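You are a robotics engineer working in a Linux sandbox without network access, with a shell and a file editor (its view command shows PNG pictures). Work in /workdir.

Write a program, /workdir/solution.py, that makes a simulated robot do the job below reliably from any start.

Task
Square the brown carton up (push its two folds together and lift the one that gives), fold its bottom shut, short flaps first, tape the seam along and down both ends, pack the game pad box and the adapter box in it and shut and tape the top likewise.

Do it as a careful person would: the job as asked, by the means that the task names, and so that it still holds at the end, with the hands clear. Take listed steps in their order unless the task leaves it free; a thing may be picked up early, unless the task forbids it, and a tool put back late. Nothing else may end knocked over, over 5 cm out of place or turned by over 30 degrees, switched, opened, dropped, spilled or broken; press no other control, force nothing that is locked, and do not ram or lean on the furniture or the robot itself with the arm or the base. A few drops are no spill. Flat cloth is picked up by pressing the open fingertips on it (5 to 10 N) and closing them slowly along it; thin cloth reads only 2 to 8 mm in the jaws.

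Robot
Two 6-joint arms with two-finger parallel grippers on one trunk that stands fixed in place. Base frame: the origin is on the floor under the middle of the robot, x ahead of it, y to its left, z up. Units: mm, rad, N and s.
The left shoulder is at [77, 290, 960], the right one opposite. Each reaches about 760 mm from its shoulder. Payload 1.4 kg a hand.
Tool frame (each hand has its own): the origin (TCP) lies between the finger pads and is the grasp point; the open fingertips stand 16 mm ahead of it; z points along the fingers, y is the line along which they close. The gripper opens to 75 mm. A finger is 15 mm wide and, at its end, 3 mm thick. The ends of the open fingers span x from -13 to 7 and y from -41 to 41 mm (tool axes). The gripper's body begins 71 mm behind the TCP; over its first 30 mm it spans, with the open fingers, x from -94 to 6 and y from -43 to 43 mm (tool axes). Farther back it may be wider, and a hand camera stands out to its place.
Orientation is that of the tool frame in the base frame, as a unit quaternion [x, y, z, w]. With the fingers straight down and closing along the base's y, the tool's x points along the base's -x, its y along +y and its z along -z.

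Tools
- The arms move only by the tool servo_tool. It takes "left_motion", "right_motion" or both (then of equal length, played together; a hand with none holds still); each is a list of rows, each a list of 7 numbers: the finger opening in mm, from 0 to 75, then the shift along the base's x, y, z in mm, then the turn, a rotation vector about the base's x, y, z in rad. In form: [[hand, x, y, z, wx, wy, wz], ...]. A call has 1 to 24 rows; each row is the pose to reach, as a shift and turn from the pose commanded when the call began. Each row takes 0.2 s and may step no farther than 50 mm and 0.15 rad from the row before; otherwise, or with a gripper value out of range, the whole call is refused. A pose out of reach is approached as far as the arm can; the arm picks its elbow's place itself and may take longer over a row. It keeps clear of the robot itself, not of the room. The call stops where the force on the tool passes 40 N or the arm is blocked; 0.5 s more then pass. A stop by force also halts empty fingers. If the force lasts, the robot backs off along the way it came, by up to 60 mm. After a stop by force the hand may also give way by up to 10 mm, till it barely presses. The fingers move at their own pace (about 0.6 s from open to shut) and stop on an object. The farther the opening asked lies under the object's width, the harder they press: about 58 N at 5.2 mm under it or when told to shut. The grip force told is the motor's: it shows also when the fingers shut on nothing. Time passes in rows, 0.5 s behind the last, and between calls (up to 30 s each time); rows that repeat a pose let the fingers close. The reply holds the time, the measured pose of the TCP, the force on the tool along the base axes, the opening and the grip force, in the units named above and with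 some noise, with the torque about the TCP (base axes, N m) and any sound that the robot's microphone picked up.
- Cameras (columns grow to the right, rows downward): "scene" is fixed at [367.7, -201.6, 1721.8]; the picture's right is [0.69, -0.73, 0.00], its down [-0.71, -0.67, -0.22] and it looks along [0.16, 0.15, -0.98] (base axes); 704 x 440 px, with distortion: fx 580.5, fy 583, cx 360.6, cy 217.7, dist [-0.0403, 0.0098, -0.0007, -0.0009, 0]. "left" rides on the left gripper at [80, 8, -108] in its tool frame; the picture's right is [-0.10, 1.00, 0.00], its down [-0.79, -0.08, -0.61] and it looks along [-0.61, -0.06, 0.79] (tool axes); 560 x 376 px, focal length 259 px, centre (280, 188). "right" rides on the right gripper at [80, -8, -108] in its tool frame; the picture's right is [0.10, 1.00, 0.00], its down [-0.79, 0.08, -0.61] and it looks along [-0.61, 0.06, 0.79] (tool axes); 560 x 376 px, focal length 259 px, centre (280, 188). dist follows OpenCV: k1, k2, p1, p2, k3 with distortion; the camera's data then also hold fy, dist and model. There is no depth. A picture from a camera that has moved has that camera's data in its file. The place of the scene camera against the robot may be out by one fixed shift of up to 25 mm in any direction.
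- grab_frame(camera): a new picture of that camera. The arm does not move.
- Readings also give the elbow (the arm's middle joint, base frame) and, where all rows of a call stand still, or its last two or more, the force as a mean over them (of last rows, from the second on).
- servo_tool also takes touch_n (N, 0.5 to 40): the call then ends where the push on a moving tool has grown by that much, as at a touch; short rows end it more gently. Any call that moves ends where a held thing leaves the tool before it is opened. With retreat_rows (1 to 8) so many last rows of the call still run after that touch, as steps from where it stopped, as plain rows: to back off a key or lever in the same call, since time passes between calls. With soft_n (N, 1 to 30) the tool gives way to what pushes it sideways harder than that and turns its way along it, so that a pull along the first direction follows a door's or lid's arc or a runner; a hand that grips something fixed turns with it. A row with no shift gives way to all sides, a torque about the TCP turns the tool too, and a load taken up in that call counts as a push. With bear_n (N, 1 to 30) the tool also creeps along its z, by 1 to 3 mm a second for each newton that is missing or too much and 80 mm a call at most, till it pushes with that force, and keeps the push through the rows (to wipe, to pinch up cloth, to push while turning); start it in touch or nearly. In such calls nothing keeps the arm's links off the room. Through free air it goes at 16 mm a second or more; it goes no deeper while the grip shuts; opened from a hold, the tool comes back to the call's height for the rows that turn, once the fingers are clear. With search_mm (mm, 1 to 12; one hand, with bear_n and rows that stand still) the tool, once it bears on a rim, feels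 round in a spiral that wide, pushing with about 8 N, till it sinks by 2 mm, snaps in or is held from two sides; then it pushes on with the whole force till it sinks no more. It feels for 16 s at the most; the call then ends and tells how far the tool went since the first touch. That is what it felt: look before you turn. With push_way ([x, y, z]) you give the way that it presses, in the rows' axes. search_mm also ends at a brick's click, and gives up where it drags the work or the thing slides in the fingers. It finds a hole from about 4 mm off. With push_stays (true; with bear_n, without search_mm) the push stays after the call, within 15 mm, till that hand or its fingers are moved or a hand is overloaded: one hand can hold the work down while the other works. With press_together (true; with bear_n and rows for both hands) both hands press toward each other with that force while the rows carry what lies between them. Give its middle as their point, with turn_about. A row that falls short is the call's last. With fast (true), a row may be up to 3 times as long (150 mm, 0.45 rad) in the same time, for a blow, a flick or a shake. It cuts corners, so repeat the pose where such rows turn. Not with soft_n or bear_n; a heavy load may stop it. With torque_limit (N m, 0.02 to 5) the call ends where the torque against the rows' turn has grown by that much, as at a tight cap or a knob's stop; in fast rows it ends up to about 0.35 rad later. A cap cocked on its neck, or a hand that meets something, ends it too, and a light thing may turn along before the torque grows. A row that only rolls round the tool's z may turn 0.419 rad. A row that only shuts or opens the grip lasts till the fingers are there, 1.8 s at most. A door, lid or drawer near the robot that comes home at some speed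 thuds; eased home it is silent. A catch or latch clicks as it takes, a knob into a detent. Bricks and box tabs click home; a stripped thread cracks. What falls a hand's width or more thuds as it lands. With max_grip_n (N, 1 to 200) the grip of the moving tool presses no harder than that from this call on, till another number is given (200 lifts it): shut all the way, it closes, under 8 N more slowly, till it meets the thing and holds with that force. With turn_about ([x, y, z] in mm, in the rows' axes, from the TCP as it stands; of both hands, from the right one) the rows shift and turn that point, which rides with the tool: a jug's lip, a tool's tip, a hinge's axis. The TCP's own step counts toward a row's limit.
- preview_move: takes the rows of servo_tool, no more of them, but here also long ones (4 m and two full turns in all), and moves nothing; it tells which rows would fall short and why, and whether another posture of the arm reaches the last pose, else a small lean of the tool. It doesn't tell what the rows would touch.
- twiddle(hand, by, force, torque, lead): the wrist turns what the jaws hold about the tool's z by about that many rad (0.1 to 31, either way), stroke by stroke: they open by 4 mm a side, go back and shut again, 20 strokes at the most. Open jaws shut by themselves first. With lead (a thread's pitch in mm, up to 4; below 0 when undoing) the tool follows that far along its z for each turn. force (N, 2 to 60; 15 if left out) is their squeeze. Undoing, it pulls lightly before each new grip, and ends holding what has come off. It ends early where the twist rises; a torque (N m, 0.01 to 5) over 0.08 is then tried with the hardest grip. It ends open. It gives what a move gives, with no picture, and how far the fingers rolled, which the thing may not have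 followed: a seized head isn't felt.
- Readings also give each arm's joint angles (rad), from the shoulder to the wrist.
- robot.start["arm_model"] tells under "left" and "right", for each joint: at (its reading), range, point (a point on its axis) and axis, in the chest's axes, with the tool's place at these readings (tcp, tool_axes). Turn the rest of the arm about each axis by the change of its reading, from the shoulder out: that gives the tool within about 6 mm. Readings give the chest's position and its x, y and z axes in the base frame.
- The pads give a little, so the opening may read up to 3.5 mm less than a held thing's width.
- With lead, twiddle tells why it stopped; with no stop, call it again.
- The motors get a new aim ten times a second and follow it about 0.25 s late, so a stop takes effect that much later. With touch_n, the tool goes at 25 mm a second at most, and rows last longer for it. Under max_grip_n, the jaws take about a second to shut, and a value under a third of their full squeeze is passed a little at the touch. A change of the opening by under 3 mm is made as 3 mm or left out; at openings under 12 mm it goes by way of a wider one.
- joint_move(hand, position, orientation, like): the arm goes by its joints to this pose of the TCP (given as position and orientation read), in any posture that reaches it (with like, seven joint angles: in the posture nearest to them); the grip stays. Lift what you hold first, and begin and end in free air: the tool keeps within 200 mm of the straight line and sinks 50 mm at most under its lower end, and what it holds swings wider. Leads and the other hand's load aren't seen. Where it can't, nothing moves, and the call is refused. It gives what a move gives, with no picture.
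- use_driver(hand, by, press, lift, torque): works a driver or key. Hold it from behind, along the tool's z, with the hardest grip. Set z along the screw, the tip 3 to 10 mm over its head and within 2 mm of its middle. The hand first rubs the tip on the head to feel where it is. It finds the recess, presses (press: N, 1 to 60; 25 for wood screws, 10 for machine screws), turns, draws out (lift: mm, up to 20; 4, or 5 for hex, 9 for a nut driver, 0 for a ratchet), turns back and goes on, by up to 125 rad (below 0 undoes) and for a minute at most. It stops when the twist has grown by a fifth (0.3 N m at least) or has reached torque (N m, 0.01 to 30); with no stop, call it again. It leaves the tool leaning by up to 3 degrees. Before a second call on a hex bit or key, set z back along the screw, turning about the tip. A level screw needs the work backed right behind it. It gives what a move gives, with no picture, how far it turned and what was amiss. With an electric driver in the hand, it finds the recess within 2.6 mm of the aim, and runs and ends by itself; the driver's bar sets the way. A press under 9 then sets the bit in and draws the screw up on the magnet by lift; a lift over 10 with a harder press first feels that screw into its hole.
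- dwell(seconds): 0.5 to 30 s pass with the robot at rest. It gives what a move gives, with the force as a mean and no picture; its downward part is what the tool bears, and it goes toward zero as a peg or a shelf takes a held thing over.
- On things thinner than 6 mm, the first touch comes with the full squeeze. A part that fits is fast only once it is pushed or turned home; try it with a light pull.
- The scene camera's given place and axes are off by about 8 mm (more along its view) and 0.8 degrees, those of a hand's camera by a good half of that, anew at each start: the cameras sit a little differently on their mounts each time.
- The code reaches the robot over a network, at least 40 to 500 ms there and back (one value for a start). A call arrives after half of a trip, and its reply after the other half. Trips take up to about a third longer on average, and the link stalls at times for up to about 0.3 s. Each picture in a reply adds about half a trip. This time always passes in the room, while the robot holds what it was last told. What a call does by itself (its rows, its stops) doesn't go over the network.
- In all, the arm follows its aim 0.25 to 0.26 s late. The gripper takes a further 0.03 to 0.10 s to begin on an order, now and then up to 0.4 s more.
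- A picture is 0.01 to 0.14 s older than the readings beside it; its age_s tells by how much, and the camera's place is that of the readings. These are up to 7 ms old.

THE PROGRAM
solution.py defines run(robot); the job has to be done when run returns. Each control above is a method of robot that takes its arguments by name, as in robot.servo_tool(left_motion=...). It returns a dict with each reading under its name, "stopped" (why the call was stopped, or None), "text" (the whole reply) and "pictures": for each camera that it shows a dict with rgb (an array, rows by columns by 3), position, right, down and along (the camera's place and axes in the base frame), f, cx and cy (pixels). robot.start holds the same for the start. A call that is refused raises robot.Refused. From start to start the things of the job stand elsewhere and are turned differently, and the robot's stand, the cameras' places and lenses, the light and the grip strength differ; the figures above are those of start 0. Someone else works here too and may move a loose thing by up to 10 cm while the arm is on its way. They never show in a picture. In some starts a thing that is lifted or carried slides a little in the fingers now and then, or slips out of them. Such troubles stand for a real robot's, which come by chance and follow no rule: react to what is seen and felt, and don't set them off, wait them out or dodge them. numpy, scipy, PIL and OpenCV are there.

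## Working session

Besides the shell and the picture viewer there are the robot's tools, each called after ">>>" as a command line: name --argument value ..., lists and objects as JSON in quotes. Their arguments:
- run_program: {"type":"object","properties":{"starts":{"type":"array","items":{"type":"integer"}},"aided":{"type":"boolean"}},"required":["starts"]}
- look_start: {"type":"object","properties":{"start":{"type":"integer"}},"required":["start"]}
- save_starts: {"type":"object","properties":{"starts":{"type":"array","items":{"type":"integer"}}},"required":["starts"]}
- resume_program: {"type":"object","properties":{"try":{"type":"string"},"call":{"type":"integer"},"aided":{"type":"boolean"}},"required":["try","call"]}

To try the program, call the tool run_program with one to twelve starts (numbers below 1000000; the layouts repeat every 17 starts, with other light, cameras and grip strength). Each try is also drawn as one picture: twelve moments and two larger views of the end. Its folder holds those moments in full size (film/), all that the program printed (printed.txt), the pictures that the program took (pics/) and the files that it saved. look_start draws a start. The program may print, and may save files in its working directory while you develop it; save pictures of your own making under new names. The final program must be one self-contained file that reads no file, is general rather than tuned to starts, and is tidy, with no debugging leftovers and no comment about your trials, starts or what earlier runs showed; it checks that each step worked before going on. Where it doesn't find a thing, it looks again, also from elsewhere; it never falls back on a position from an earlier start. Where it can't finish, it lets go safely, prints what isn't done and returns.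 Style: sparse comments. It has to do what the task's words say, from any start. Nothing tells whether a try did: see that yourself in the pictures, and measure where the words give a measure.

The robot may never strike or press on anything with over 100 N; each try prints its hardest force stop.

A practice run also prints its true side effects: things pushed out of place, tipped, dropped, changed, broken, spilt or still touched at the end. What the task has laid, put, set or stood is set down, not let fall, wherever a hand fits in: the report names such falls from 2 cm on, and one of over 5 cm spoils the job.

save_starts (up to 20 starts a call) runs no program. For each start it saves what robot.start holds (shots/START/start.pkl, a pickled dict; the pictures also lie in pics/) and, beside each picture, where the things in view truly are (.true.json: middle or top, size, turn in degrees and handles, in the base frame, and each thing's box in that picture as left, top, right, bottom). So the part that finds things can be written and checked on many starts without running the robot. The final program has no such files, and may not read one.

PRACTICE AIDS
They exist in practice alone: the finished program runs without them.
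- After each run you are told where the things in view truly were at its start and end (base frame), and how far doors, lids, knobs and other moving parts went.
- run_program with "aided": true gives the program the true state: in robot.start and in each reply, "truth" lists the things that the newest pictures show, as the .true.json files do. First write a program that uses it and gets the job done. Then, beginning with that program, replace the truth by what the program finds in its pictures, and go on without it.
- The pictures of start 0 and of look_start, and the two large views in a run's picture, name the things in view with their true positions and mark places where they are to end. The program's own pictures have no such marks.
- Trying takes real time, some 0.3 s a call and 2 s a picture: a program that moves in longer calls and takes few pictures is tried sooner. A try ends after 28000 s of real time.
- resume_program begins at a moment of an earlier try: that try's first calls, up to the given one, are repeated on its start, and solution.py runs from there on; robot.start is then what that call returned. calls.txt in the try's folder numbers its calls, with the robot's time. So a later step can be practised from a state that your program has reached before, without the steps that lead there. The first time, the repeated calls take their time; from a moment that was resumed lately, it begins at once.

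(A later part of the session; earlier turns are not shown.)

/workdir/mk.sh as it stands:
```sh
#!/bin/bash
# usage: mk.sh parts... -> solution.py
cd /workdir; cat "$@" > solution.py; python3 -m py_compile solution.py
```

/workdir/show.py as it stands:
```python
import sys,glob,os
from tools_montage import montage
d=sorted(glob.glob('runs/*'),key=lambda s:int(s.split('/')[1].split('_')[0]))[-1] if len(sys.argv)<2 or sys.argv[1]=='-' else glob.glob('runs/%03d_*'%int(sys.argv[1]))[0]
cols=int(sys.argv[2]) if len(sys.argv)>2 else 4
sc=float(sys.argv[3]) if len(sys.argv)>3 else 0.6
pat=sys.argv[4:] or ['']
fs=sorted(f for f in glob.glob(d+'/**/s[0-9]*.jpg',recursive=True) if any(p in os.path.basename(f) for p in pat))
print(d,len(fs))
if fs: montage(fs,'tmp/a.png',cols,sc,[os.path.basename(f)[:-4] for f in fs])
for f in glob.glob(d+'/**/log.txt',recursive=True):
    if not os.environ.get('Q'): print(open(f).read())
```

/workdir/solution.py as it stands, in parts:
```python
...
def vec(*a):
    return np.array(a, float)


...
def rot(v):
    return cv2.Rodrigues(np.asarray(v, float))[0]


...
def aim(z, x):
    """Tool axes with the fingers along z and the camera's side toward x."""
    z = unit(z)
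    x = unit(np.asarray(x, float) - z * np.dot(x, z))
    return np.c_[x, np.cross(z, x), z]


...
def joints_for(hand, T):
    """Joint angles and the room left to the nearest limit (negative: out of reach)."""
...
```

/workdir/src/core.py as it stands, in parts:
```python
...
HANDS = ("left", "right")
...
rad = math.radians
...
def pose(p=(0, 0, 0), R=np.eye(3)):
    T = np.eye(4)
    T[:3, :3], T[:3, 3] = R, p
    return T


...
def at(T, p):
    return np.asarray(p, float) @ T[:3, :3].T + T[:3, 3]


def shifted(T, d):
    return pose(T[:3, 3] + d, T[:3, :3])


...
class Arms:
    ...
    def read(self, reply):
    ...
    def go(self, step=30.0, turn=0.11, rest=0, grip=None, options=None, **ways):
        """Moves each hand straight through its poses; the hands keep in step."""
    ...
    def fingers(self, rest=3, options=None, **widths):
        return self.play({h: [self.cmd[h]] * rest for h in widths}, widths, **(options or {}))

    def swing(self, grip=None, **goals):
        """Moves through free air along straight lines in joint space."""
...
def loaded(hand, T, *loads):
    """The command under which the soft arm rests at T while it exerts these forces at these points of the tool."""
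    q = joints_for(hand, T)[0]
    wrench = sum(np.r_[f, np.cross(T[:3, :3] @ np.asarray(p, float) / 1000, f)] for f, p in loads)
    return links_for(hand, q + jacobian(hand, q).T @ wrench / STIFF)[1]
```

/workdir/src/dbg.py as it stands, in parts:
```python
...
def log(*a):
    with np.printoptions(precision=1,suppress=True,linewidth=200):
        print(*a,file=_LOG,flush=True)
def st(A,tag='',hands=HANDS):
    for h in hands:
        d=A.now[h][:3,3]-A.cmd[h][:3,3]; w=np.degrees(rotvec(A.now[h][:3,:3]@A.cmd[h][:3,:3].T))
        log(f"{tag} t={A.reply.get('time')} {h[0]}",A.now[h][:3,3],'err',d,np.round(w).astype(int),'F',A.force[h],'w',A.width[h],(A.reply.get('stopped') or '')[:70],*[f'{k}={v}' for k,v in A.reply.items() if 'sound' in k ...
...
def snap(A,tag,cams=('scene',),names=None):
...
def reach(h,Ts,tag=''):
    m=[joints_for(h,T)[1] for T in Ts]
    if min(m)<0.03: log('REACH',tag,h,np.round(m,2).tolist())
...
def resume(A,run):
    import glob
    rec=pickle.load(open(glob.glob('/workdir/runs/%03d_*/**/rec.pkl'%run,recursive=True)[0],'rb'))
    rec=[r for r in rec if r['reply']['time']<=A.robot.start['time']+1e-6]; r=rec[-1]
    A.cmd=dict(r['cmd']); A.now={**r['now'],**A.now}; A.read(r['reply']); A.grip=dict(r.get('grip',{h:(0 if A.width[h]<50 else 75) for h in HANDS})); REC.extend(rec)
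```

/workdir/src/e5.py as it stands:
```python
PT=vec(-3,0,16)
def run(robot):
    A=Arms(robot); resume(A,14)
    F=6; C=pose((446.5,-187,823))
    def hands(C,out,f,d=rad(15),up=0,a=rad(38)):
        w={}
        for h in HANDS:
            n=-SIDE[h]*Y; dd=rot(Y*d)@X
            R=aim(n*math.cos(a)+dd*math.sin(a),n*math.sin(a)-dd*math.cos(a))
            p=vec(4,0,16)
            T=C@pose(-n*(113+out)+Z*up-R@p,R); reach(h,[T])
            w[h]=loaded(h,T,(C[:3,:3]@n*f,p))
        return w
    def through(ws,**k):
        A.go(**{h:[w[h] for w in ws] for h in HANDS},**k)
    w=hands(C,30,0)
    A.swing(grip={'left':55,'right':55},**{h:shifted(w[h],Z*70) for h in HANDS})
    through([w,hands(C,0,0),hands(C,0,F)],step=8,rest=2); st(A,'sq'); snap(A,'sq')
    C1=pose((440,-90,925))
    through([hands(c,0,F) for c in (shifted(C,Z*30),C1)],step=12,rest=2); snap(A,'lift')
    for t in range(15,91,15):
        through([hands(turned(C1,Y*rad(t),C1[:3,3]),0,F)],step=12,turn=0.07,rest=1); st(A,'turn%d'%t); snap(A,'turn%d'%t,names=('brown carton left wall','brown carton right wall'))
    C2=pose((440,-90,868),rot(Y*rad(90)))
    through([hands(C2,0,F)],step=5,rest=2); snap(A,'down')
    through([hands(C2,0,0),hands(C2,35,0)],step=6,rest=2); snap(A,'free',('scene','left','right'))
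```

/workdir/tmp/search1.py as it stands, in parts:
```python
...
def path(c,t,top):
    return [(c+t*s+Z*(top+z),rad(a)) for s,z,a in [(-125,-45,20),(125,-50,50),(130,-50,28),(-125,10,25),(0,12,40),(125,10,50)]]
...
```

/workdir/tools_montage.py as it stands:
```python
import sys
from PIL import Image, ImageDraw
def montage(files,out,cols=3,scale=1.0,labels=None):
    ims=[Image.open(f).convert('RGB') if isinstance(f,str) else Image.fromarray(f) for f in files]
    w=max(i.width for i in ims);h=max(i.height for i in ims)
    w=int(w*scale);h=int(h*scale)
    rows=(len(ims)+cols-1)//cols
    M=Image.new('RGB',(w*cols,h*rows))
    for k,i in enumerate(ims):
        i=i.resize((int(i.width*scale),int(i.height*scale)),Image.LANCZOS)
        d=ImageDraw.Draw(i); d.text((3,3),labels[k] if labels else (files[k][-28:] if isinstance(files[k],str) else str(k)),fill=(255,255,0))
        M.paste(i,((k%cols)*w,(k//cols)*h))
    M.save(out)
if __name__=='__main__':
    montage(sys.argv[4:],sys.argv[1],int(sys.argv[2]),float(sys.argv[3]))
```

>>> resume_program --try "014_start15" --call 25 --aided true

```text
start 15: the program ran to its end; ended at 71 s after 23 calls; force stops 0; side effects: carton back is still touched; carton back top is still touched; picture: runs/017_start15/film.png
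truly, at the start (base frame, mm): brown carton middle [440.0, -85.0, 742.0], turned -90.0 degrees; game pad box middle [450.0, 125.0, 760.0], turned -90.0 degrees; brown carton inside top [395.0, -85.0, 823.0], turned -90.0 degrees; adapter box middle [450.0, 220.0, 765.0], turned -90.0 degrees; red tape gun middle [460.0, -494.0, 769.0], turned 0.0 degrees; brown carton right bottom flap middle [353.0, -275.0, 745.0], turned to -0.0 degrees (shut 90.0, open 0.0); brown carton back bottom flap middle [349.0, -245.0, 751.0], turned to 0.0 degrees (shut 90.0, open 0.0); brown carton left bottom flap middle [353.0, -55.0, 748.0], turned to 0.0 degrees (shut 90.0, open 0.0); brown carton left wall middle [440.0, -55.0, 748.0], turned to 2.0 degrees (shut 90.0, open 0.0); brown carton front bottom flap middle [349.0, -85.0, 742.0], turned to 0.0 degrees (shut 90.0, open 0.0); brown carton back wall middle [440.0, -245.0, 751.0], turned to 178.0 degrees (shut 90.0, open 0.0); brown carton left top flap middle [527.0, -55.0, 748.0], turned to 0.0 degrees (shut 90.0, open 0.0); brown carton front top flap middle [531.0, -85.0, 742.0], turned to 0.0 degrees (shut 90.0, open 0.0); brown carton back top flap middle [531.0, -245.0, 751.0], turned to 0.0 degrees (shut 90.0, open 0.0)
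truly, at the end (base frame, mm): brown carton middle [410.0, -111.0, 744.0], turned -83.0 degrees; game pad box middle [450.0, 125.0, 760.0], turned -90.0 degrees; adapter box middle [450.0, 220.0, 765.0], turned -90.0 degrees; brown carton right wall middle [430.0, -243.0, 823.0], turned to 74.5 degrees (shut 90.0, open 0.0); brown carton back wall middle [423.0, -153.0, 902.0], turned to 105.5 degrees (shut 90.0, open 0.0); brown carton right top flap middle [517.0, -232.0, 818.0], turned to 0.0 degrees (shut 90.0, open 0.0); brown carton left wall middle [403.0, -21.0, 824.0], turned to 74.5 degrees (shut 90.0, open 0.0); brown carton left top flap middle [490.0, -11.0, 819.0], turned to 1.2 degrees (shut 90.0, open 0.0); brown carton back top flap middle [514.0, -141.0, 896.0], turned to 1.5 degrees (shut 90.0, open 0.0); brown carton right bottom flap middle [344.0, -254.0, 827.0], turned to -0.0 degrees (shut 90.0, open 0.0); brown carton back bottom flap middle [333.0, -164.0, 907.0], turned to 0.1 degrees (shut 90.0, open 0.0); brown carton left bottom flap middle [316.0, -32.0, 828.0], turned to -0.0 degrees (shut 90.0, open 0.0); brown carton front top flap middle [500.0, -100.0, 742.0], turned to 3.0 degrees (shut 90.0, open 0.0); brown carton front bottom flap middle [319.0, -122.0, 749.0], turned to -0.0 degrees (shut 90.0, open 0.0); red tape gun middle [467.0, -501.0, 769.0], turned -6.0 degrees; leaflet middle [810.0, -165.0, 873.0], turned -90.0 degrees
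truly, parts that move: brown carton right bottom flap turns from 90 (shut) to 0 (open) degrees: -0 at the start, -0 to -0 on the way, -0 at the end; brown carton back bottom flap turns from 90 (shut) to 0 (open) degrees: 0 at the start, 0 to 0.1 on the way, 0.1 at the end; brown carton left bottom flap turns from 90 (shut) to 0 (open) degrees: 0 at the start, 0 to 0 on the way, -0 at the end; brown carton left wall turns from 90 (shut) to 0 (open) degrees: 2 at the start, 2 to 104.1 on the way, 74.5 at the end; brown carton front bottom flap turns from 90 (shut) to 0 (open) degrees: 0 at the start, 0 to 0 on the way, -0 at the end; brown carton back wall turns from 90 (shut) to 0 (open) degrees: 178 at the start, 75.9 to 178 on the way, 105.5 at the end; brown carton left top flap turns from 90 (shut) to 0 (open) degrees: 0 at the start, 0 to 1.2 on the way, 1.2 at the end; brown carton front top flap turns from 90 (shut) to 0 (open) degrees: 0 at the start, 0 to 3 on the way, 3 at the end
```

```bash
cd /workdir; python3 show.py - 4 0.5 scene
```

```text
runs/017_start15 10
sq t=50.4 l [437.1 -62.1 829. ] err [11.4 12.6 -4.4] [1 0 3] F [-0.3  5.9 -0.2] w 54.3 
sq t=50.4 r [ 439.4 -313.5  826.3] err [  7.7 -13.8   0.3] [-2 -1 -3] F [ 0.5 -5.2  0.3] w 55.5 
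   sq lW=88.7 rW=88.7 ncarton[446, -184, 742] y-89.0 t0
   lift lW=85.7 rW=85.7 ncarton[435, -87, 835] y-87.0 t3
turn15 t=56.0 l [425.8  34.3 922. ] err [  3.6  10.2 -13. ] [2 2 2] F [ 1.   5.4 -0.5] w 54.7 
turn15 t=56.0 r [ 433.8 -216.8  926.5] err [  9.3 -12.4  -4.6] [-2  0 -3] F [-0.4 -4.6  0.8] w 55.1 
   turn15 lW=94.2 rW=94.2 lW[425, 23, 912] yNone tNone rW[443, -197, 878] yNone tNone
turn30 t=57.6 l [425.8  27.4 932.5] err [ 1.3  3.5 -5.5] [1 0 1] F [-0.8  1.8 -1.1] w 54.7 
turn30 t=57.6 r [ 429.1 -207.8  934.6] err [ 2.3 -3.5  0.7] [ 0  0 -1] F [ 0.8 -2.   0. ] w 55.1 
   turn30 lW=104 rW=104 lW[412, 17, 892] yNone tNone rW[420, -195, 823] yNone tNone
turn45 t=59.3 l [426.4  23.9 940.2] err [-1.   0.1  0.2] [0 0 0] F [-0.9 -0.9 -2. ] w 54.7 
turn45 t=59.3 r [ 429.3 -204.9  937.2] err [-0.3 -0.7  1.2] [0 0 0] F [-0.3  0.9  1.6] w 55.1 
   turn45 lW=91.9 rW=91.9 rW[423, -220, 824] yNone tNone lW[396, 2, 824] yNone tNone
turn60 t=61.0 l [430.6  24.  941.4] err [0.1 0.2 0.4] [0 0 0] F [-0.4 -0.3 -1.2] w 54.7 
turn60 t=61.0 r [ 432.  -204.6  939.3] err [-0.9 -0.5  1.8] [0 0 0] F [-0.4  0.3  0.5] w 55.1 
   turn60 lW=91.8 rW=91.8 rW[423, -220, 824] yNone tNone lW[396, 2, 824] yNone tNone
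turn75 t=62.7 l [433.8  22.6 941.1] err [ 0.1 -1.2  0.1] [0 0 0] F [1.4 0.2 0.1] w 54.7 
turn75 t=62.7 r [ 436.4 -204.5  940.1] err [-0.1 -0.4  1.9] [ 0 -1  0] F [-0.1 -0.6  0.3] w 55.1 
   turn75 lW=91.8 rW=91.8 rW[423, -220, 824] yNone tNone lW[396, 2, 824] yNone tNone
turn90 t=64.4 l [436.4  23.8 941.1] err [-0.4 -0.   1. ] [0 0 0] F [-0.6 -0.1 -0.1] w 54.7 
turn90 t=64.4 r [ 440.8 -205.   940.3] err [ 0.6 -1.   2.4] [0 0 0] F [ 3.7 -1.2 -1.3] w 55.1 
   turn90 lW=91.8 rW=91.8 rW[423, -220, 824] yNone tNone lW[396, 2, 824] yNone tNone
   down lW=93.4 rW=93.4 ncarton[410, -111, 744] y-83.0 t3
   free fT=3 lW=74.5 rW=74.5 ncarton[410, -111, 744] y-83.0 t3
```

View /workdir/tmp/a.png

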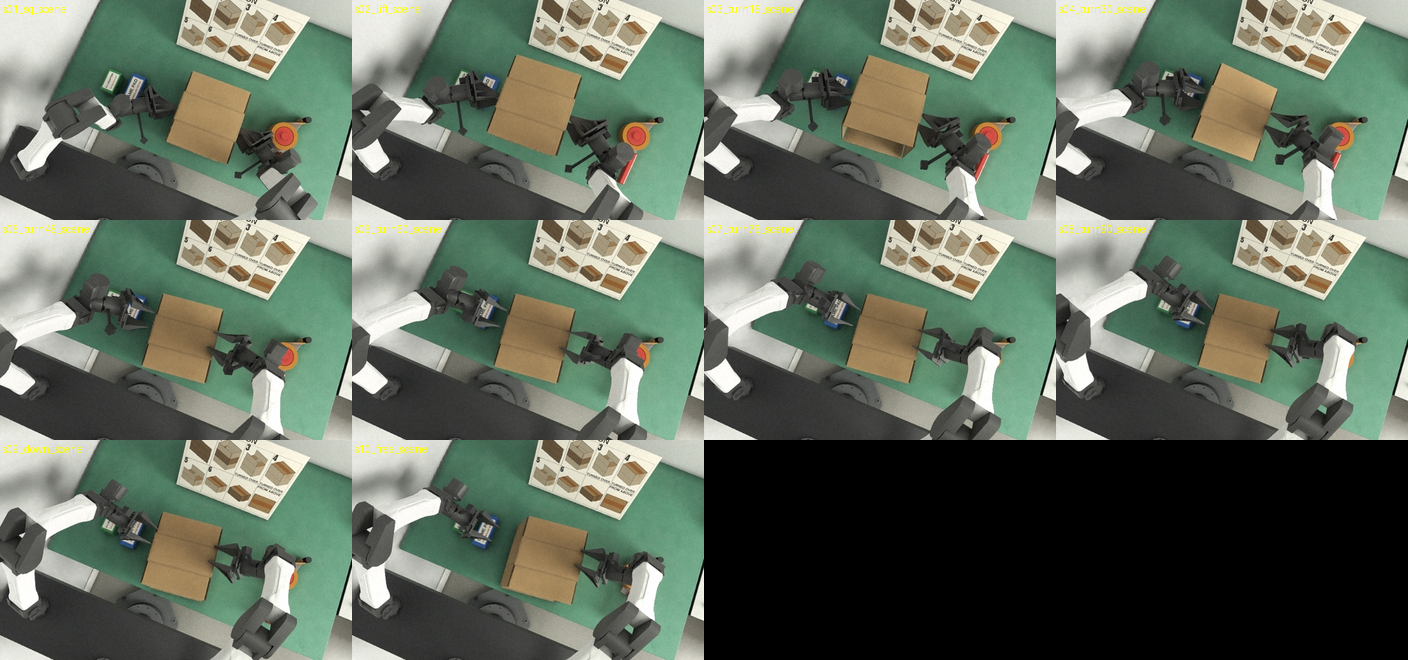

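```bash
cd /workdir
python3 - <<'E'
s=open('src/e5.py').read()
s=s[:s.index("    w=hands(C,30,0)")]
s=s.replace("F=6; C=pose((446.5,-187,823))","C=pose((446.5,-187,823))").replace("d=rad(15),up=0,a=rad(38)","d=rad(50),up=25,a=rad(38)")
s+='''    N=('brown carton left wall','brown carton right wall')
    def walls(tag):
        r=robot.grab_frame(camera='scene'); t={x['name']:x for x in r['truth']}
        log(tag,'tips z',[round(at(A.now[h],PT)[2]) for h in HANDS],'Fy',[A.force[h][1] for h in HANDS],'sep %.1f'%(A.now['left'][1,3]-A.now['right'][1,3]),*[t[n]['centre'] for n in N if n in t])
        return t
    for d,a,op in ((50,38,55),(70,25,55),(50,38,0)):
        k=dict(d=rad(d),a=rad(a))
        w=hands(C,25,0,**k)
        if d==50 and op: A.swing(grip={'left':55,'right':55},**{h:shifted(w[h],Z*70) for h in HANDS})
        through([w,hands(C,0,0,**k),hands(C,0,7,**k)],step=8,rest=2,grip={'left':op,'right':op}); walls('sq')
        C1=shifted(C,Z*25)
        through([hands(C1,0,7,**k)],step=8,rest=2); walls('up')
        for f in (7,7,6,5,4,3,2,1):
            through([hands(C1,0,f,**k)],step=3,rest=6); t=walls('f%g'%f)
        through([hands(C1,25,0,**k)],step=8,rest=2); t=walls('off')
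        C=pose(np.mean([t[n]['centre'] for n in N],0)) if all(n in t for n in N) else C
'''
open('src/e6.py','w').write(s)
E
./mk.sh src/core.py src/dbg.py src/gun0.py src/e6.py
```

```text
(no output)
```

>>> resume_program --try "014_start15" --call 25 --aided true

```text
start 15: the program ran to its end; ended at 120 s after 67 calls; force stops 0; side effects: none; picture: runs/018_start15/film.png
truly, at the start (base frame, mm): brown carton middle [440.0, -85.0, 742.0], turned -90.0 degrees; game pad box middle [450.0, 125.0, 760.0], turned -90.0 degrees; brown carton inside top [395.0, -85.0, 823.0], turned -90.0 degrees; adapter box middle [450.0, 220.0, 765.0], turned -90.0 degrees; red tape gun middle [460.0, -494.0, 769.0], turned 0.0 degrees; brown carton right bottom flap middle [353.0, -275.0, 745.0], turned to -0.0 degrees (shut 90.0, open 0.0); brown carton back bottom flap middle [349.0, -245.0, 751.0], turned to 0.0 degrees (shut 90.0, open 0.0); brown carton left bottom flap middle [353.0, -55.0, 748.0], turned to 0.0 degrees (shut 90.0, open 0.0); brown carton left wall middle [440.0, -55.0, 748.0], turned to 2.0 degrees (shut 90.0, open 0.0); brown carton front bottom flap middle [349.0, -85.0, 742.0], turned to 0.0 degrees (shut 90.0, open 0.0); brown carton back wall middle [440.0, -245.0, 751.0], turned to 178.0 degrees (shut 90.0, open 0.0); brown carton left top flap middle [527.0, -55.0, 748.0], turned to 0.0 degrees (shut 90.0, open 0.0); brown carton front top flap middle [531.0, -85.0, 742.0], turned to 0.0 degrees (shut 90.0, open 0.0); brown carton back top flap middle [531.0, -245.0, 751.0], turned to 0.0 degrees (shut 90.0, open 0.0)
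truly, at the end (base frame, mm): game pad box middle [450.0, 125.0, 760.0], turned -90.0 degrees; adapter box middle [450.0, 220.0, 765.0], turned -90.0 degrees; brown carton left wall middle [443.0, -57.0, 822.0], turned to 76.3 degrees (shut 90.0, open 0.0); brown carton right bottom flap middle [397.0, -293.0, 821.0], turned to 0.0 degrees (shut 90.0, open 0.0); brown carton right wall middle [483.0, -277.0, 821.0], turned to 76.3 degrees (shut 90.0, open 0.0); brown carton left top flap middle [529.0, -42.0, 822.0], turned to 1.2 degrees (shut 90.0, open 0.0); brown carton left bottom flap middle [357.0, -73.0, 822.0], turned to 0.0 degrees (shut 90.0, open 0.0); brown carton right top flap middle [569.0, -261.0, 821.0], turned to -0.0 degrees (shut 90.0, open 0.0); red tape gun middle [460.0, -494.0, 769.0], turned 0.0 degrees; brown carton back wall middle [466.0, -186.0, 901.0], turned to 103.7 degrees (shut 90.0, open 0.0); brown carton back bottom flap middle [377.0, -202.0, 901.0], turned to 0.0 degrees (shut 90.0, open 0.0); brown carton back top flap middle [556.0, -169.0, 901.0], turned to -0.0 degrees (shut 90.0, open 0.0); brown carton front top flap middle [549.0, -132.0, 742.0], turned to 0.0 degrees (shut 90.0, open 0.0); brown carton front bottom flap middle [370.0, -165.0, 742.0], turned to 0.0 degrees (shut 90.0, open 0.0); leaflet middle [810.0, -165.0, 873.0], turned -90.0 degrees
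truly, parts that move: brown carton right bottom flap turns from 90 (shut) to 0 (open) degrees: -0 at the start, -0 to -0 on the way, 0 at the end; brown carton back bottom flap turns from 90 (shut) to 0 (open) degrees: 0 at the start, 0 to 0 on the way, 0 at the end; brown carton left bottom flap turns from 90 (shut) to 0 (open) degrees: 0 at the start, 0 to 0 on the way, 0 at the end; brown carton left wall turns from 90 (shut) to 0 (open) degrees: 2 at the start, 2 to 91.8 on the way, 76.3 at the end; brown carton front bottom flap turns from 90 (shut) to 0 (open) degrees: 0 at the start, 0 to 0 on the way, 0 at the end; brown carton back wall turns from 90 (shut) to 0 (open) degrees: 178 at the start, 88.2 to 178 on the way, 103.7 at the end; brown carton left top flap turns from 90 (shut) to 0 (open) degrees: 0 at the start, 0 to 1.2 on the way, 1.2 at the end; brown carton front top flap turns from 90 (shut) to 0 (open) degrees: 0 at the start, 0 to 0 on the way, 0 at the end
```

```bash
cd /workdir; python3 show.py - 4 0.5 scene
```

```text
runs/018_start15 0
REACH  left [0.03]
REACH  left [0.03]
sq tips z [850, 842] Fy [np.float64(3.55), np.float64(-3.8)] sep 235.5 [445.0, -70.0, 822.0] [481.0, -287.0, 862.0]
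REACH  left [0.03]
up tips z [880, 865] Fy [np.float64(1.45), np.float64(-1.87)] sep 229.1 [445.0, -63.0, 821.0] [485.0, -277.0, 871.0]
REACH  left [0.03]
f7 tips z [880, 865] Fy [np.float64(1.53), np.float64(-1.96)] sep 229.0 [445.0, -63.0, 821.0] [485.0, -277.0, 871.0]
REACH  left [0.03]
f7 tips z [880, 865] Fy [np.float64(1.67), np.float64(-2.12)] sep 228.9 [445.0, -63.0, 821.0] [485.0, -277.0, 871.0]
REACH  left [0.03]
f6 tips z [880, 867] Fy [np.float64(0.67), np.float64(-1.51)] sep 230.3 [444.0, -61.0, 821.0] [488.0, -275.0, 867.0]
REACH  left [0.03]
f5 tips z [878, 868] Fy [np.float64(0.62), np.float64(-1.39)] sep 234.3 [444.0, -60.0, 821.0] [489.0, -275.0, 862.0]
REACH  left [0.03]
f4 tips z [878, 867] Fy [np.float64(1.15), np.float64(-0.41)] sep 238.3 [444.0, -60.0, 821.0] [488.0, -276.0, 855.0]
REACH  left [0.03]
f3 tips z [875, 867] Fy [np.float64(0.73), np.float64(-0.19)] sep 242.9 [443.0, -59.0, 821.0] [487.0, -277.0, 846.0]
REACH  left [0.03]
f2 tips z [872, 867] Fy [np.float64(1.51), np.float64(-0.45)] sep 249.5 [443.0, -57.0, 822.0] [484.0, -277.0, 829.0]
REACH  left [0.03]
f1 tips z [871, 867] Fy [np.float64(1.01), np.float64(0.84)] sep 253.2 [443.0, -57.0, 822.0] [483.0, -277.0, 821.0]
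off tips z [865, 870] Fy [np.float64(-1.68), np.float64(2.31)] sep 305.5 [443.0, -57.0, 822.0] [483.0, -277.0, 821.0]
REACH  left [-0.08]
REACH  left [-0.14]
REACH  left [-0.14]
   TEXT ['left hand out of reach, approached as far as the arm can: row 4 (row 4: joint 6 at its end (1 is at the shoulder); short by 6.0 mm and 0.07 rad)']
sq tips z [855, 851] Fy [np.float64(0.1), np.float64(3.0)] sep 305.3 [443.0, -57.0, 822.0] [483.0, -277.0, 821.0]
REACH  left [-0.14]
up tips z [875, 873] Fy [np.float64(-0.85), np.float64(-0.36)] sep 305.5 [443.0, -57.0, 822.0] [483.0, -277.0, 821.0]
REACH  left [-0.14]
f7 tips z [875, 873] Fy [np.float64(-0.52), np.float64(-0.41)] sep 305.5 [443.0, -57.0, 822.0] [483.0, -277.0, 821.0]
REACH  left [-0.14]
f7 tips z [875, 873] Fy [np.float64(-0.44), np.float64(-0.19)] sep 305.5 [443.0, -57.0, 822.0] [483.0, -277.0, 821.0]
REACH  left [-0.14]
f6 tips z [875, 875] Fy [np.float64(0.13), np.float64(-1.1)] sep 310.4 [443.0, -57.0, 822.0] [483.0, -277.0, 821.0]
REACH  left [-0.14]
f5 tips z [875, 874] Fy [np.float64(-0.11), np.float64(0.52)] sep 312.5 [443.0, -57.0, 822.0] [483.0, -277.0, 821.0]
REACH  left [-0.14]
f4 tips z [874, 874] Fy [np.float64(-0.49), np.float64(0.6)] sep 316.8 [443.0, -57.0, 822.0] [483.0, -277.0, 821.0]
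REACH  left [-0.14]
f3 tips z [872, 874] Fy [np.float64(-0.12), np.float64(1.58)] sep 321.7 [443.0, -57.0, 822.0] [483.0, -277.0, 821.0]
REACH  left [-0.14]
f2 tips z [872, 873] Fy [np.float64(-0.16), np.float64(0.87)] sep 326.4 [443.0, -57.0, 822.0] [483.0, -277.0, 821.0]
REACH  left [-0.14]
f1 tips z [872, 875] Fy [np.float64(-0.13), np.float64(1.03)] sep 330.4 [443.0, -57.0, 822.0] [483.0, -277.0, 821.0]
REACH  left [-0.08]
off tips z [866, 875] Fy [np.float64(-0.54), np.float64(3.86)] sep 385.6 [443.0, -57.0, 822.0] [483.0, -277.0, 821.0]
sq tips z [860, 853] Fy [np.float64(-0.07), np.float64(-0.18)] sep 299.6 [443.0, -57.0, 822.0] [483.0, -277.0, 821.0]
up tips z [885, 876] Fy [np.float64(0.04), np.float64(0.4)] sep 297.5 [443.0, -57.0, 822.0] [483.0, -277.0, 821.0]
f7 tips z [885, 876] Fy [np.float64(0.21), np.float64(0.18)] sep 297.4 [443.0, -57.0, 822.0] [483.0, -277.0, 821.0]
f7 tips z [885, 876] Fy [np.float64(0.14), np.float64(0.06)] sep 297.4 [443.0, -57.0, 822.0] [483.0, -277.0, 821.0]
f6 tips z [885, 878] Fy [np.float64(-0.15), np.float64(0.86)] sep 302.1 [443.0, -57.0, 822.0] [483.0, -277.0, 821.0]
f5 tips z [883, 878] Fy [np.float64(0.29), np.float64(0.76)] sep 304.7 [443.0, -57.0, 822.0] [483.0, -277.0, 821.0]
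f4 tips z [881, 879] Fy [np.float64(-0.16), np.float64(1.04)] sep 310.6 [443.0, -57.0, 822.0] [483.0, -277.0, 821.0]
f3 tips z [879, 878] Fy [np.float64(0.54), np.float64(0.95)] sep 316.6 [443.0, -57.0, 822.0] [483.0, -277.0, 821.0]
f2 tips z [878, 878] Fy [np.float64(0.01), np.float64(2.07)] sep 322.6 [443.0, -57.0, 822.0] [483.0, -277.0, 821.0]
f1 tips z [876, 877] Fy [np.float64(-0.1), np.float64(0.71)] sep 327.6 [443.0, -57.0, 822.0] [483.0, -277.0, 821.0]
off tips z [872, 876] Fy [np.float64(-1.01), np.float64(2.05)] sep 383.9 [443.0, -57.0, 822.0] [483.0, -277.0, 821.0]
```

```bash
cd /workdir
cat > tmp/t1.py <<'E'
import sys; sys.path.insert(0,'/workdir'); import os; os.chdir('/workdir/tmp')
from solution import *
np.set_printoptions(precision=2,suppress=True,linewidth=200)
def flapgrip(p,head,h,side,tw=0):
    d=vec(math.cos(rad(head)),math.sin(rad(head)),0); s=np.cross(Z,d)*side
    z=d*math.cos(rad(h))-Z*math.sin(rad(h))
    R=aim(z,s); return pose(p,R@rot(Y*rad(tw)))
print('start')
for hand in HANDS:
 for side in (1,-1):
  for c in ((447,-187),(400,-150),(480,-120)):
    print(hand,side,c,[np.array([joints_for(hand,flapgrip(vec(c[0]-101,c[1],904),0,h,side,tw))[1] for h in (10,20,30)]) for tw in (-25,0,25)])
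print('end')
for hand in ('right',):
 for side in (1,-1):
  for c in ((430,-120),(400,-150),(460,-150)):
   for head in (0,25,45):
    p=vec(*c,985)+81.5*vec(math.cos(rad(head)),math.sin(rad(head)),0)
    print(hand,side,c,head,[np.array([joints_for(hand,flapgrip(p,head,h,side,tw))[1] for h in (55,65,75)]) for tw in (-25,0,25)])
E
python3 tmp/t1.py | sed 's/array//g'
```

```text
start
left 1 (447, -187) [([0.68, 0.75, 0.86]), ([0.25, 0.34, 0.07]), ([-2.47, -2.18, -2.1 ])]
left 1 (400, -150) [([0.6 , 0.68, 0.79]), ([0.2 , 0.35, 0.52]), ([-1.7 , -1.45, -1.34])]
left 1 (480, -120) [([0.56, 0.86, 0.96]), ([0.33, 0.45, 0.59]), ([-1.16, -0.95, -0.97])]
left -1 (447, -187) [([-0.95, -0.73, -0.84]), ([-0.07, -0.38, -0.51]), ([ 0.27,  0.08, -0.08])]
left -1 (400, -150) [([-0.88, -0.63, -0.72]), ([-0.27, -0.55, -0.65]), ([ 0.25,  0.04, -0.13])]
left -1 (480, -120) [([-0.52, -0.87, -1.04]), ([ 0.09, -0.18, -0.33]), ([0.31, 0.15, 0.01])]
right 1 (447, -187) [([ 0.01, -0.21, -0.28]), ([-0.47, -0.08,  0.06]), ([-0.46, -0.05,  0.06])]
right 1 (400, -150) [([-0.78, -1.07, -0.89]), ([-0.34, -0.08, -0.02]), ([-1.2 , -0.21, -0.09])]
right 1 (480, -120) [([-0.14, -0.38, -0.44]), ([-0.01,  0.18,  0.12]), ([-0.2 ,  0.13,  0.21])]
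right -1 (447, -187) [([-0.51, -0.08,  0.05]), ([0.05, 0.16, 0.28]), ([0.2 , 0.32, 0.46])]
right -1 (400, -150) [([-0.5 , -0.09,  0.03]), ([0.15, 0.24, 0.36]), ([0.13, 0.28, 0.44])]
right -1 (480, -120) [([-0.08,  0.18,  0.28]), ([0.3 , 0.46, 0.57]), ([0.17, 0.31, 0.45])]
end
right 1 (430, -120) 0 [([-0.08, -0.07, -0.16]), ([0.18, 0.18, 0.18]), ([0.33, 0.32, 0.31])]
right 1 (430, -120) 25 [([0.4, 0.4, 0.2]), ([0.56, 0.57, 0.26]), ([0.72, 0.53, 0.19])]
right 1 (430, -120) 45 [([0.72, 0.73, 0.42]), ([0.84, 0.53, 0.18]), ([ 0.48,  0.14, -0.29])]
right 1 (400, -150) 0 [([-0.05, -0.03, -0.01]), ([0.23, 0.22, 0.22]), ([0.39, 0.38, 0.38])]
right 1 (400, -150) 25 [([0.43, 0.43, 0.34]), ([0.61, 0.61, 0.37]), ([0.79, 0.57, 0.29])]
right 1 (400, -150) 45 [([0.74, 0.76, 0.52]), ([0.88, 0.6 , 0.32]), ([ 0.53,  0.26, -0.03])]
right 1 (460, -150) 0 [([ 0.04,  0.04, -0.26]), ([0.27, 0.26, 0.25]), ([0.4 , 0.4 , 0.39])]
right 1 (460, -150) 25 [([0.49, 0.49, 0.2 ]), ([0.64, 0.56, 0.15]), ([ 0.72,  0.39, -0.13])]
right 1 (460, -150) 45 [([0.8 , 0.74, 0.42]), ([ 0.78,  0.46, -0.01]), ([ 0.25, -0.2 , -0.66])]
right -1 (430, -120) 0 [([0.82, 0.78, 0.48]), ([0.8 , 0.5 , 0.15]), ([ 0.33, -0.07, -0.47])]
right -1 (430, -120) 25 [([0.43, 0.43, 0.22]), ([0.59, 0.6 , 0.26]), ([0.76, 0.5 , 0.15])]
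right -1 (430, -120) 45 [([ 0.06,  0.07, -0.05]), ([0.29, 0.29, 0.29]), ([0.43, 0.43, 0.43])]
right -1 (400, -150) 0 [([0.78, 0.8 , 0.54]), ([0.87, 0.59, 0.31]), ([ 0.48,  0.22, -0.08])]
right -1 (400, -150) 25 [([0.39, 0.39, 0.31]), ([0.57, 0.57, 0.38]), ([0.75, 0.6 , 0.32])]
right -1 (400, -150) 45 [([0.01, 0.02, 0.04]), ([0.27, 0.26, 0.26]), ([0.43, 0.42, 0.42])]
right -1 (460, -150) 0 [([0.74, 0.72, 0.39]), ([0.81, 0.48, 0.02]), ([ 0.38, -0.1 , -0.56])]
right -1 (460, -150) 25 [([0.34, 0.34, 0.06]), ([0.51, 0.51, 0.2 ]), ([0.66, 0.55, 0.18])]
right -1 (460, -150) 45 [([-0.04, -0.04, -0.29]), ([0.21, 0.2 , 0.2 ]), ([0.34, 0.33, 0.33])]
```

```bash
cd /workdir; cat > src/e7.py <<'E'
def flapgrip(crease,head,h,side=-1,out=50):
    d=vec(math.cos(rad(head)),math.sin(rad(head)),0)
    z=d*math.cos(rad(h))-Z*math.sin(rad(h))
    return pose(crease-out*z,aim(z,np.cross(Z,d)*side))
def run(robot):
    A=Arms(robot); resume(A,14)
    c0=vec(446.5,-186,823)
    T=flapgrip(c0+vec(-51,0,81.5),0,22)
    A.swing(right=shifted(T,vec(-50,0,90)),grip={'right':60}); A.go(right=[shifted(T,vec(-55,0,0)),shifted(T,vec(0,0,-9))],step=12,rest=2); st(A,'at',['right']); snap(A,'at',('scene','right'))
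    A.go(right=T,step=3,rest=4,grip={'right':0}); st(A,'grip',['right']); snap(A,'grip')
    def W(phi,lift,c,head):
        f=rad(phi); z=740+131*math.sin(f)+83*math.cos(f)+lift
        C=pose((*c,z),rot(Z*rad(head))@rot(Y*f))
        T=flapgrip(at(C,vec(-51,0,81.5)),head,22+43*phi/90); reach('right',[T])
        return loaded('right',T,(Z*1.2,vec(0,0,60)))
    for phi in (0,20,45,70,90):
        A.go(right=W(phi,20,c0[:2]+(vec(430,-140)-c0[:2])*phi/90,0),step=10,turn=0.05,rest=2); st(A,'phi%d'%phi,['right']); snap(A,'phi%d'%phi)
    A.go(right=W(90,20,(430,-120),45),step=10,turn=0.05,rest=2); snap(A,'yaw')
    A.go(right=W(90,-3,(430,-120),45),step=5,rest=2); st(A,'down',['right']); snap(A,'down')
    A.fingers(right=50); snap(A,'open')
    A.go(right=A.cmd['right']@pose((0,0,-70)),step=10); snap(A,'free',('scene','right'))
E
./mk.sh src/core.py src/dbg.py src/gun0.py src/e7.py
```

```text
(no output)
```

>>> resume_program --try "014_start15" --call 25 --aided true

```text
start 15: the program ran to its end; ended at 73 s after 25 calls; force stops 0; side effects: carton back bottom is still touched; picture: runs/019_start15/film.png
truly, at the start (base frame, mm): brown carton middle [440.0, -85.0, 742.0], turned -90.0 degrees; game pad box middle [450.0, 125.0, 760.0], turned -90.0 degrees; brown carton inside top [395.0, -85.0, 823.0], turned -90.0 degrees; adapter box middle [450.0, 220.0, 765.0], turned -90.0 degrees; red tape gun middle [460.0, -494.0, 769.0], turned 0.0 degrees; brown carton right bottom flap middle [353.0, -275.0, 745.0], turned to -0.0 degrees (shut 90.0, open 0.0); brown carton back bottom flap middle [349.0, -245.0, 751.0], turned to 0.0 degrees (shut 90.0, open 0.0); brown carton left bottom flap middle [353.0, -55.0, 748.0],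 turned to 0.0 degrees (shut 90.0, open 0.0); brown carton left wall middle [440.0, -55.0, 748.0], turned to 2.0 degrees (shut 90.0, open 0.0); brown carton front bottom flap middle [349.0, -85.0, 742.0], turned to 0.0 degrees (shut 90.0, open 0.0); brown carton back wall middle [440.0, -245.0, 751.0], turned to 178.0 degrees (shut 90.0, open 0.0); brown carton left top flap middle [527.0, -55.0, 748.0], turned to 0.0 degrees (shut 90.0, open 0.0); brown carton front top flap middle [531.0, -85.0, 742.0], turned to 0.0 degrees (shut 90.0, open 0.0); brown carton back top flap middle [531.0, -245.0, 751.0], turned to 0.0 degrees (shut 90.0, open 0.0)
truly, at the end (base frame, mm): brown carton middle [429.0, -168.0, 833.0], turned -54.0 degrees; game pad box middle [450.0, 125.0, 760.0], turned -90.0 degrees; brown carton inside top [451.0, -152.0, 922.0], turned -54.0 degrees; adapter box middle [450.0, 220.0, 765.0], turned -90.0 degrees; brown carton back bottom flap middle [469.0, -132.0, 1013.0], turned to -0.9 degrees (shut 90.0, open 0.0); brown carton back wall middle [520.0, -95.0, 947.0], turned to 88.3 degrees (shut 90.0, open 0.0); brown carton left bottom flap middle [359.0, -77.0, 953.0], turned to -0.9 degrees (shut 90.0, open 0.0); brown carton left wall middle [408.0, -41.0, 890.0], turned to 91.7 degrees (shut 90.0, open 0.0); brown carton right bottom flap middle [492.0, -258.0, 953.0], turned to -0.0 degrees (shut 90.0, open 0.0); brown carton front bottom flap middle [378.0, -206.0, 898.0], turned to 0.1 degrees (shut 90.0, open 0.0); brown carton back top flap middle [572.0, -57.0, 882.0], turned to -0.0 degrees (shut 90.0, open 0.0); brown carton right wall middle [541.0, -221.0, 890.0], turned to 91.7 degrees (shut 90.0, open 0.0); brown carton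 left top flap middle [458.0, -6.0, 828.0], turned to 1.3 degrees (shut 90.0, open 0.0); brown carton right top flap middle [590.0, -186.0, 828.0], turned to -0.6 degrees (shut 90.0, open 0.0); brown carton front top flap middle [481.0, -129.0, 769.0], turned to 2.2 degrees (shut 90.0, open 0.0); leaflet middle [810.0, -165.0, 873.0], turned -90.0 degrees
truly, parts that move: brown carton right bottom flap turns from 90 (shut) to 0 (open) degrees: -0 at the start, -0 to -0 on the way, -0 at the end; brown carton back bottom flap turns from 90 (shut) to 0 (open) degrees: 0 at the start, -15.4 to 9.5 on the way, -0.9 at the end; brown carton left bottom flap turns from 90 (shut) to 0 (open) degrees: 0 at the start, -0.9 to 0 on the way, -0.9 at the end; brown carton left wall turns from 90 (shut) to 0 (open) degrees: 2 at the start, 2 to 108.3 on the way, 91.7 at the end; brown carton front bottom flap turns from 90 (shut) to 0 (open) degrees: 0 at the start, 0 to 0.1 on the way, 0.1 at the end; brown carton back wall turns from 90 (shut) to 0 (open) degrees: 178 at the start, 71.7 to 178 on the way, 88.3 at the end; brown carton left top flap turns from 90 (shut) to 0 (open) degrees: 0 at the start, 0 to 1.3 on the way, 1.3 at the end; brown carton front top flap turns from 90 (shut) to 0 (open) degrees: 0 at the start, 0 to 8.9 on the way, 2.2 at the end
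```

```bash
cd /workdir; python3 show.py - 5 0.45
```

```text
runs/019_start15 13
at t=49.6 r [ 347.1 -187.9  913.7] err [-2.  -1.9 -0.5] [0 0 0] F [-1.8 -0.9  0.2] w 59.7 
   at lW=91.8 rW=91.8 ncarton[447, -189, 742] y-89.0 t0
grip t=51.8 r [ 350.9 -187.1  929.5] err [ 1.8 -1.1  6.3] [ 0 -2 -1] F [ 0.3 -0.5 -0.6] w 2.7 
   grip bB=-15.4 fT=3.7 lW=87.4 rW=87.4 ncarton[441, -183, 745] y-92.0 t4
phi0 t=53.4 r [ 351.  -187.3  950.1] err [-0.3 -2.1  0.4] [-1  0  0] F [ 0.7  0.9 -1.2] w 2.7 
   phi0 bB=-9.4 fT=3.7 lW=87.3 rW=87.3 ncarton[420, -181, 761] y-91.0 t10
phi20 t=55.9 r [ 379.6 -175.1 1003.3] err [-3.4  0.1 -7.3] [-1  1  0] F [-1.6 -1.9 -2.6] w 2.7 
   phi20 bB=-3.8 lW=87.3 rW=87.3 ncarton[393, -164, 805] y-91.0 t27
phi45 t=58.2 r [ 423.6 -161.9 1040. ] err [-3.3  0.7 -7.1] [0 1 0] F [-2.1 -2.  -2.4] w 2.7 
   phi45 bB=-3.8 lW=87.3 rW=87.3 ncarton[395, -150, 843] y-91.0 t39
phi70 t=60.2 r [ 464.4 -149.  1031.7] err [-3.6  1.  -3.7] [0 1 0] F [-2.6 -1.3 -2.7] w 2.7 
   phi70 bB=-3.8 lW=87.3 rW=87.3 ncarton[397, -137, 844] y-91.0 t51
phi90 t=62.5 r [ 501.9 -142.3 1017.6] err [ 8.2 -2.5 24.2] [ 0 -5  0] F [-3.  -1.9  2.4] w 2.7 
   phi90 bB=3.1 fT=8.9 lW=88.7 rW=88.7 ncarton[408, -135, 850] y-91.0 t62
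   yaw bB=2.7 fT=8.4 lW=107.5 rW=107.5 ncarton[458, -158, 849] y-47.0 t60
down t=68.9 r [ 494.3  -58.3 1009.5] err [17.3 16.8 38. ] [ 6 -6  0] F [2.1 1.8 7.1] w 2.7 
   down bB=9.5 fT=8.9 lW=108.3 rW=108.3 ncarton[463, -154, 853] y-47.0 t64
   open bB=2.4 fT=7.1 lW=101.4 rW=101.4 ncarton[442, -164, 843] y-51.0 t55
   free fT=2.2 lW=91.7 rW=91.7 ncarton[429, -168, 833] y-54.0 t46
```

View /workdir/tmp/a.png

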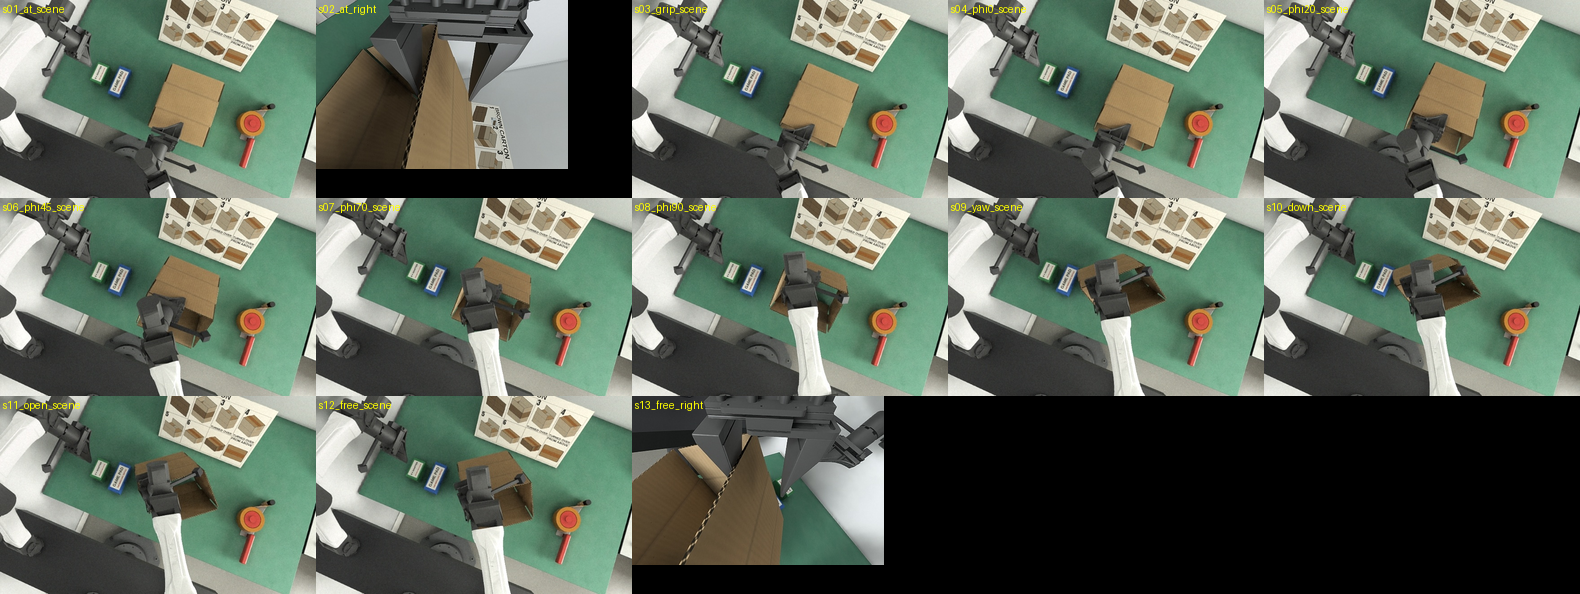

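```bash
cd /workdir
cat > src/e7.py <<'E'
def flapgrip(crease,head,h,side=-1,out=54,tw=15):
    d=vec(math.cos(rad(head)),math.sin(rad(head)),0)
    z=d*math.cos(rad(h))-Z*math.sin(rad(h))
    return pose(crease-out*z,aim(z,np.cross(Z,d)*side)@rot(Y*rad(tw)))
def run(robot):
    A=Arms(robot); resume(A,14)
    c0=vec(446.5,-186,823)
    T=flapgrip(c0+vec(-51,0,81.5),0,10); reach('right',[T,T@pose((0,0,-50))])
    A.swing(right=shifted(T@pose((0,0,-50)),vec(0,0,90)),grip={'right':60}); A.go(right=[T@pose((0,0,-50)),shifted(T,vec(0,0,-5))],step=12,rest=2); st(A,'at',['right'])
    A.go(right=T,step=3,rest=4,grip={'right':0}); st(A,'grip',['right']); snap(A,'grip')
    def W(phi,lift,c,head,h=None):
        f=rad(phi); z=740+131*math.sin(f)+83*math.cos(f)+lift
        C=pose((*c,z),rot(Z*rad(head))@rot(Y*f))
        T=flapgrip(at(C,vec(-51,0,81.5)),head,h or phi+3); reach('right',[T],str(phi))
        return loaded('right',T,(Z*1.0,vec(0,0,60)))
    c1=vec(430,-130)
    A.go(right=[W(phi,20,c0[:2]+(c1-c0[:2])*phi/70,45*phi/70) for phi in range(10,71,10)],step=12,turn=0.07,rest=2); snap(A,'70')
    A.go(right=[W(83,12,c1,45)],step=12,turn=0.05,rest=2); st(A,'83',['right']); snap(A,'83')
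    A.go(right=W(83,-2,c1,45),step=5,rest=2); st(A,'down',['right']); snap(A,'down')
    A.fingers(right=50); snap(A,'open')
    A.go(right=shifted(A.cmd['right'],vec(10,10,0)),step=5); A.go(right=flapgrip(vec(*c1,1020)+vec(68,68,0),45,60),step=10); snap(A,'free',('scene','right'))
E
./mk.sh src/core.py src/dbg.py src/gun0.py src/e7.py
```

```text
(no output)
```

>>> resume_program --try "014_start15" --call 25 --aided true

```text
start 15: the program ran to its end; ended at 67 s after 17 calls; force stops 0; side effects: none; picture: runs/020_start15/film.png
truly, at the start (base frame, mm): brown carton middle [440.0, -85.0, 742.0], turned -90.0 degrees; game pad box middle [450.0, 125.0, 760.0], turned -90.0 degrees; brown carton inside top [395.0, -85.0, 823.0], turned -90.0 degrees; adapter box middle [450.0, 220.0, 765.0], turned -90.0 degrees; red tape gun middle [460.0, -494.0, 769.0], turned 0.0 degrees; brown carton right bottom flap middle [353.0, -275.0, 745.0], turned to -0.0 degrees (shut 90.0, open 0.0); brown carton back bottom flap middle [349.0, -245.0, 751.0], turned to 0.0 degrees (shut 90.0, open 0.0); brown carton left bottom flap middle [353.0, -55.0, 748.0], turned to 0.0 degrees (shut 90.0, open 0.0); brown carton left wall middle [440.0, -55.0, 748.0], turned to 2.0 degrees (shut 90.0, open 0.0); brown carton front bottom flap middle [349.0, -85.0, 742.0], turned to 0.0 degrees (shut 90.0, open 0.0); brown carton back wall middle [440.0, -245.0, 751.0], turned to 178.0 degrees (shut 90.0, open 0.0); brown carton left top flap middle [527.0, -55.0, 748.0], turned to 0.0 degrees (shut 90.0, open 0.0); brown carton front top flap middle [531.0, -85.0, 742.0], turned to 0.0 degrees (shut 90.0, open 0.0); brown carton back top flap middle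 [531.0, -245.0, 751.0], turned to 0.0 degrees (shut 90.0, open 0.0)
truly, at the end (base frame, mm): brown carton middle [367.0, -182.0, 871.0], turned -46.0 degrees; game pad box middle [450.0, 125.0, 760.0], turned -90.0 degrees; brown carton inside top [426.0, -125.0, 916.0], turned -46.0 degrees; adapter box middle [450.0, 220.0, 765.0], turned -90.0 degrees; brown carton back bottom flap middle [487.0, -70.0, 963.0], turned to -0.3 degrees (shut 90.0, open 0.0); brown carton right bottom flap middle [504.0, -207.0, 959.0], turned to -0.0 degrees (shut 90.0, open 0.0); brown carton left bottom flap middle [350.0, -45.0, 959.0], turned to -0.0 degrees (shut 90.0, open 0.0); brown carton front bottom flap middle [367.0, -182.0, 963.0], turned to 0.3 degrees (shut 90.0, open 0.0); brown carton back wall middle [487.0, -70.0, 871.0], turned to 91.0 degrees (shut 90.0, open 0.0); brown carton right wall middle [505.0, -207.0, 871.0], turned to 89.0 degrees (shut 90.0, open 0.0); brown carton left wall middle [350.0, -45.0, 871.0], turned to 89.0 degrees (shut 90.0, open 0.0); brown carton back top flap middle [487.0, -70.0, 780.0], turned to -0.0 degrees (shut 90.0, open 0.0); brown carton left top flap middle [350.0, -46.0, 784.0], turned to 1.2 degrees (shut 90.0, open 0.0); brown carton right top flap middle [504.0, -207.0, 784.0], turned to -0.0 degrees (shut 90.0, open 0.0); brown carton front top flap middle [368.0, -181.0, 780.0], turned to 1.4 degrees (shut 90.0, open 0.0); leaflet middle [810.0, -165.0, 873.0], turned -90.0 degrees
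truly, parts that move: brown carton right bottom flap turns from 90 (shut) to 0 (open) degrees: -0 at the start, -0 to -0 on the way, -0 at the end; brown carton back bottom flap turns from 90 (shut) to 0 (open) degrees: 0 at the start, -7 to 0 on the way, -0.3 at the end; brown carton left bottom flap turns from 90 (shut) to 0 (open) degrees: 0 at the start, 0 to 0 on the way, -0 at the end; brown carton left wall turns from 90 (shut) to 0 (open) degrees: 2 at the start, 2 to 91.8 on the way, 89 at the end; brown carton front bottom flap turns from 90 (shut) to 0 (open) degrees: 0 at the start, 0 to 0.3 on the way, 0.3 at the end; brown carton back wall turns from 90 (shut) to 0 (open) degrees: 178 at the start, 88.2 to 178 on the way, 91 at the end; brown carton left top flap turns from 90 (shut) to 0 (open) degrees: 0 at the start, 0 to 1.2 on the way, 1.2 at the end; brown carton front top flap turns from 90 (shut) to 0 (open) degrees: 0 at the start, 0 to 1.4 on the way, 1.4 at the end
```

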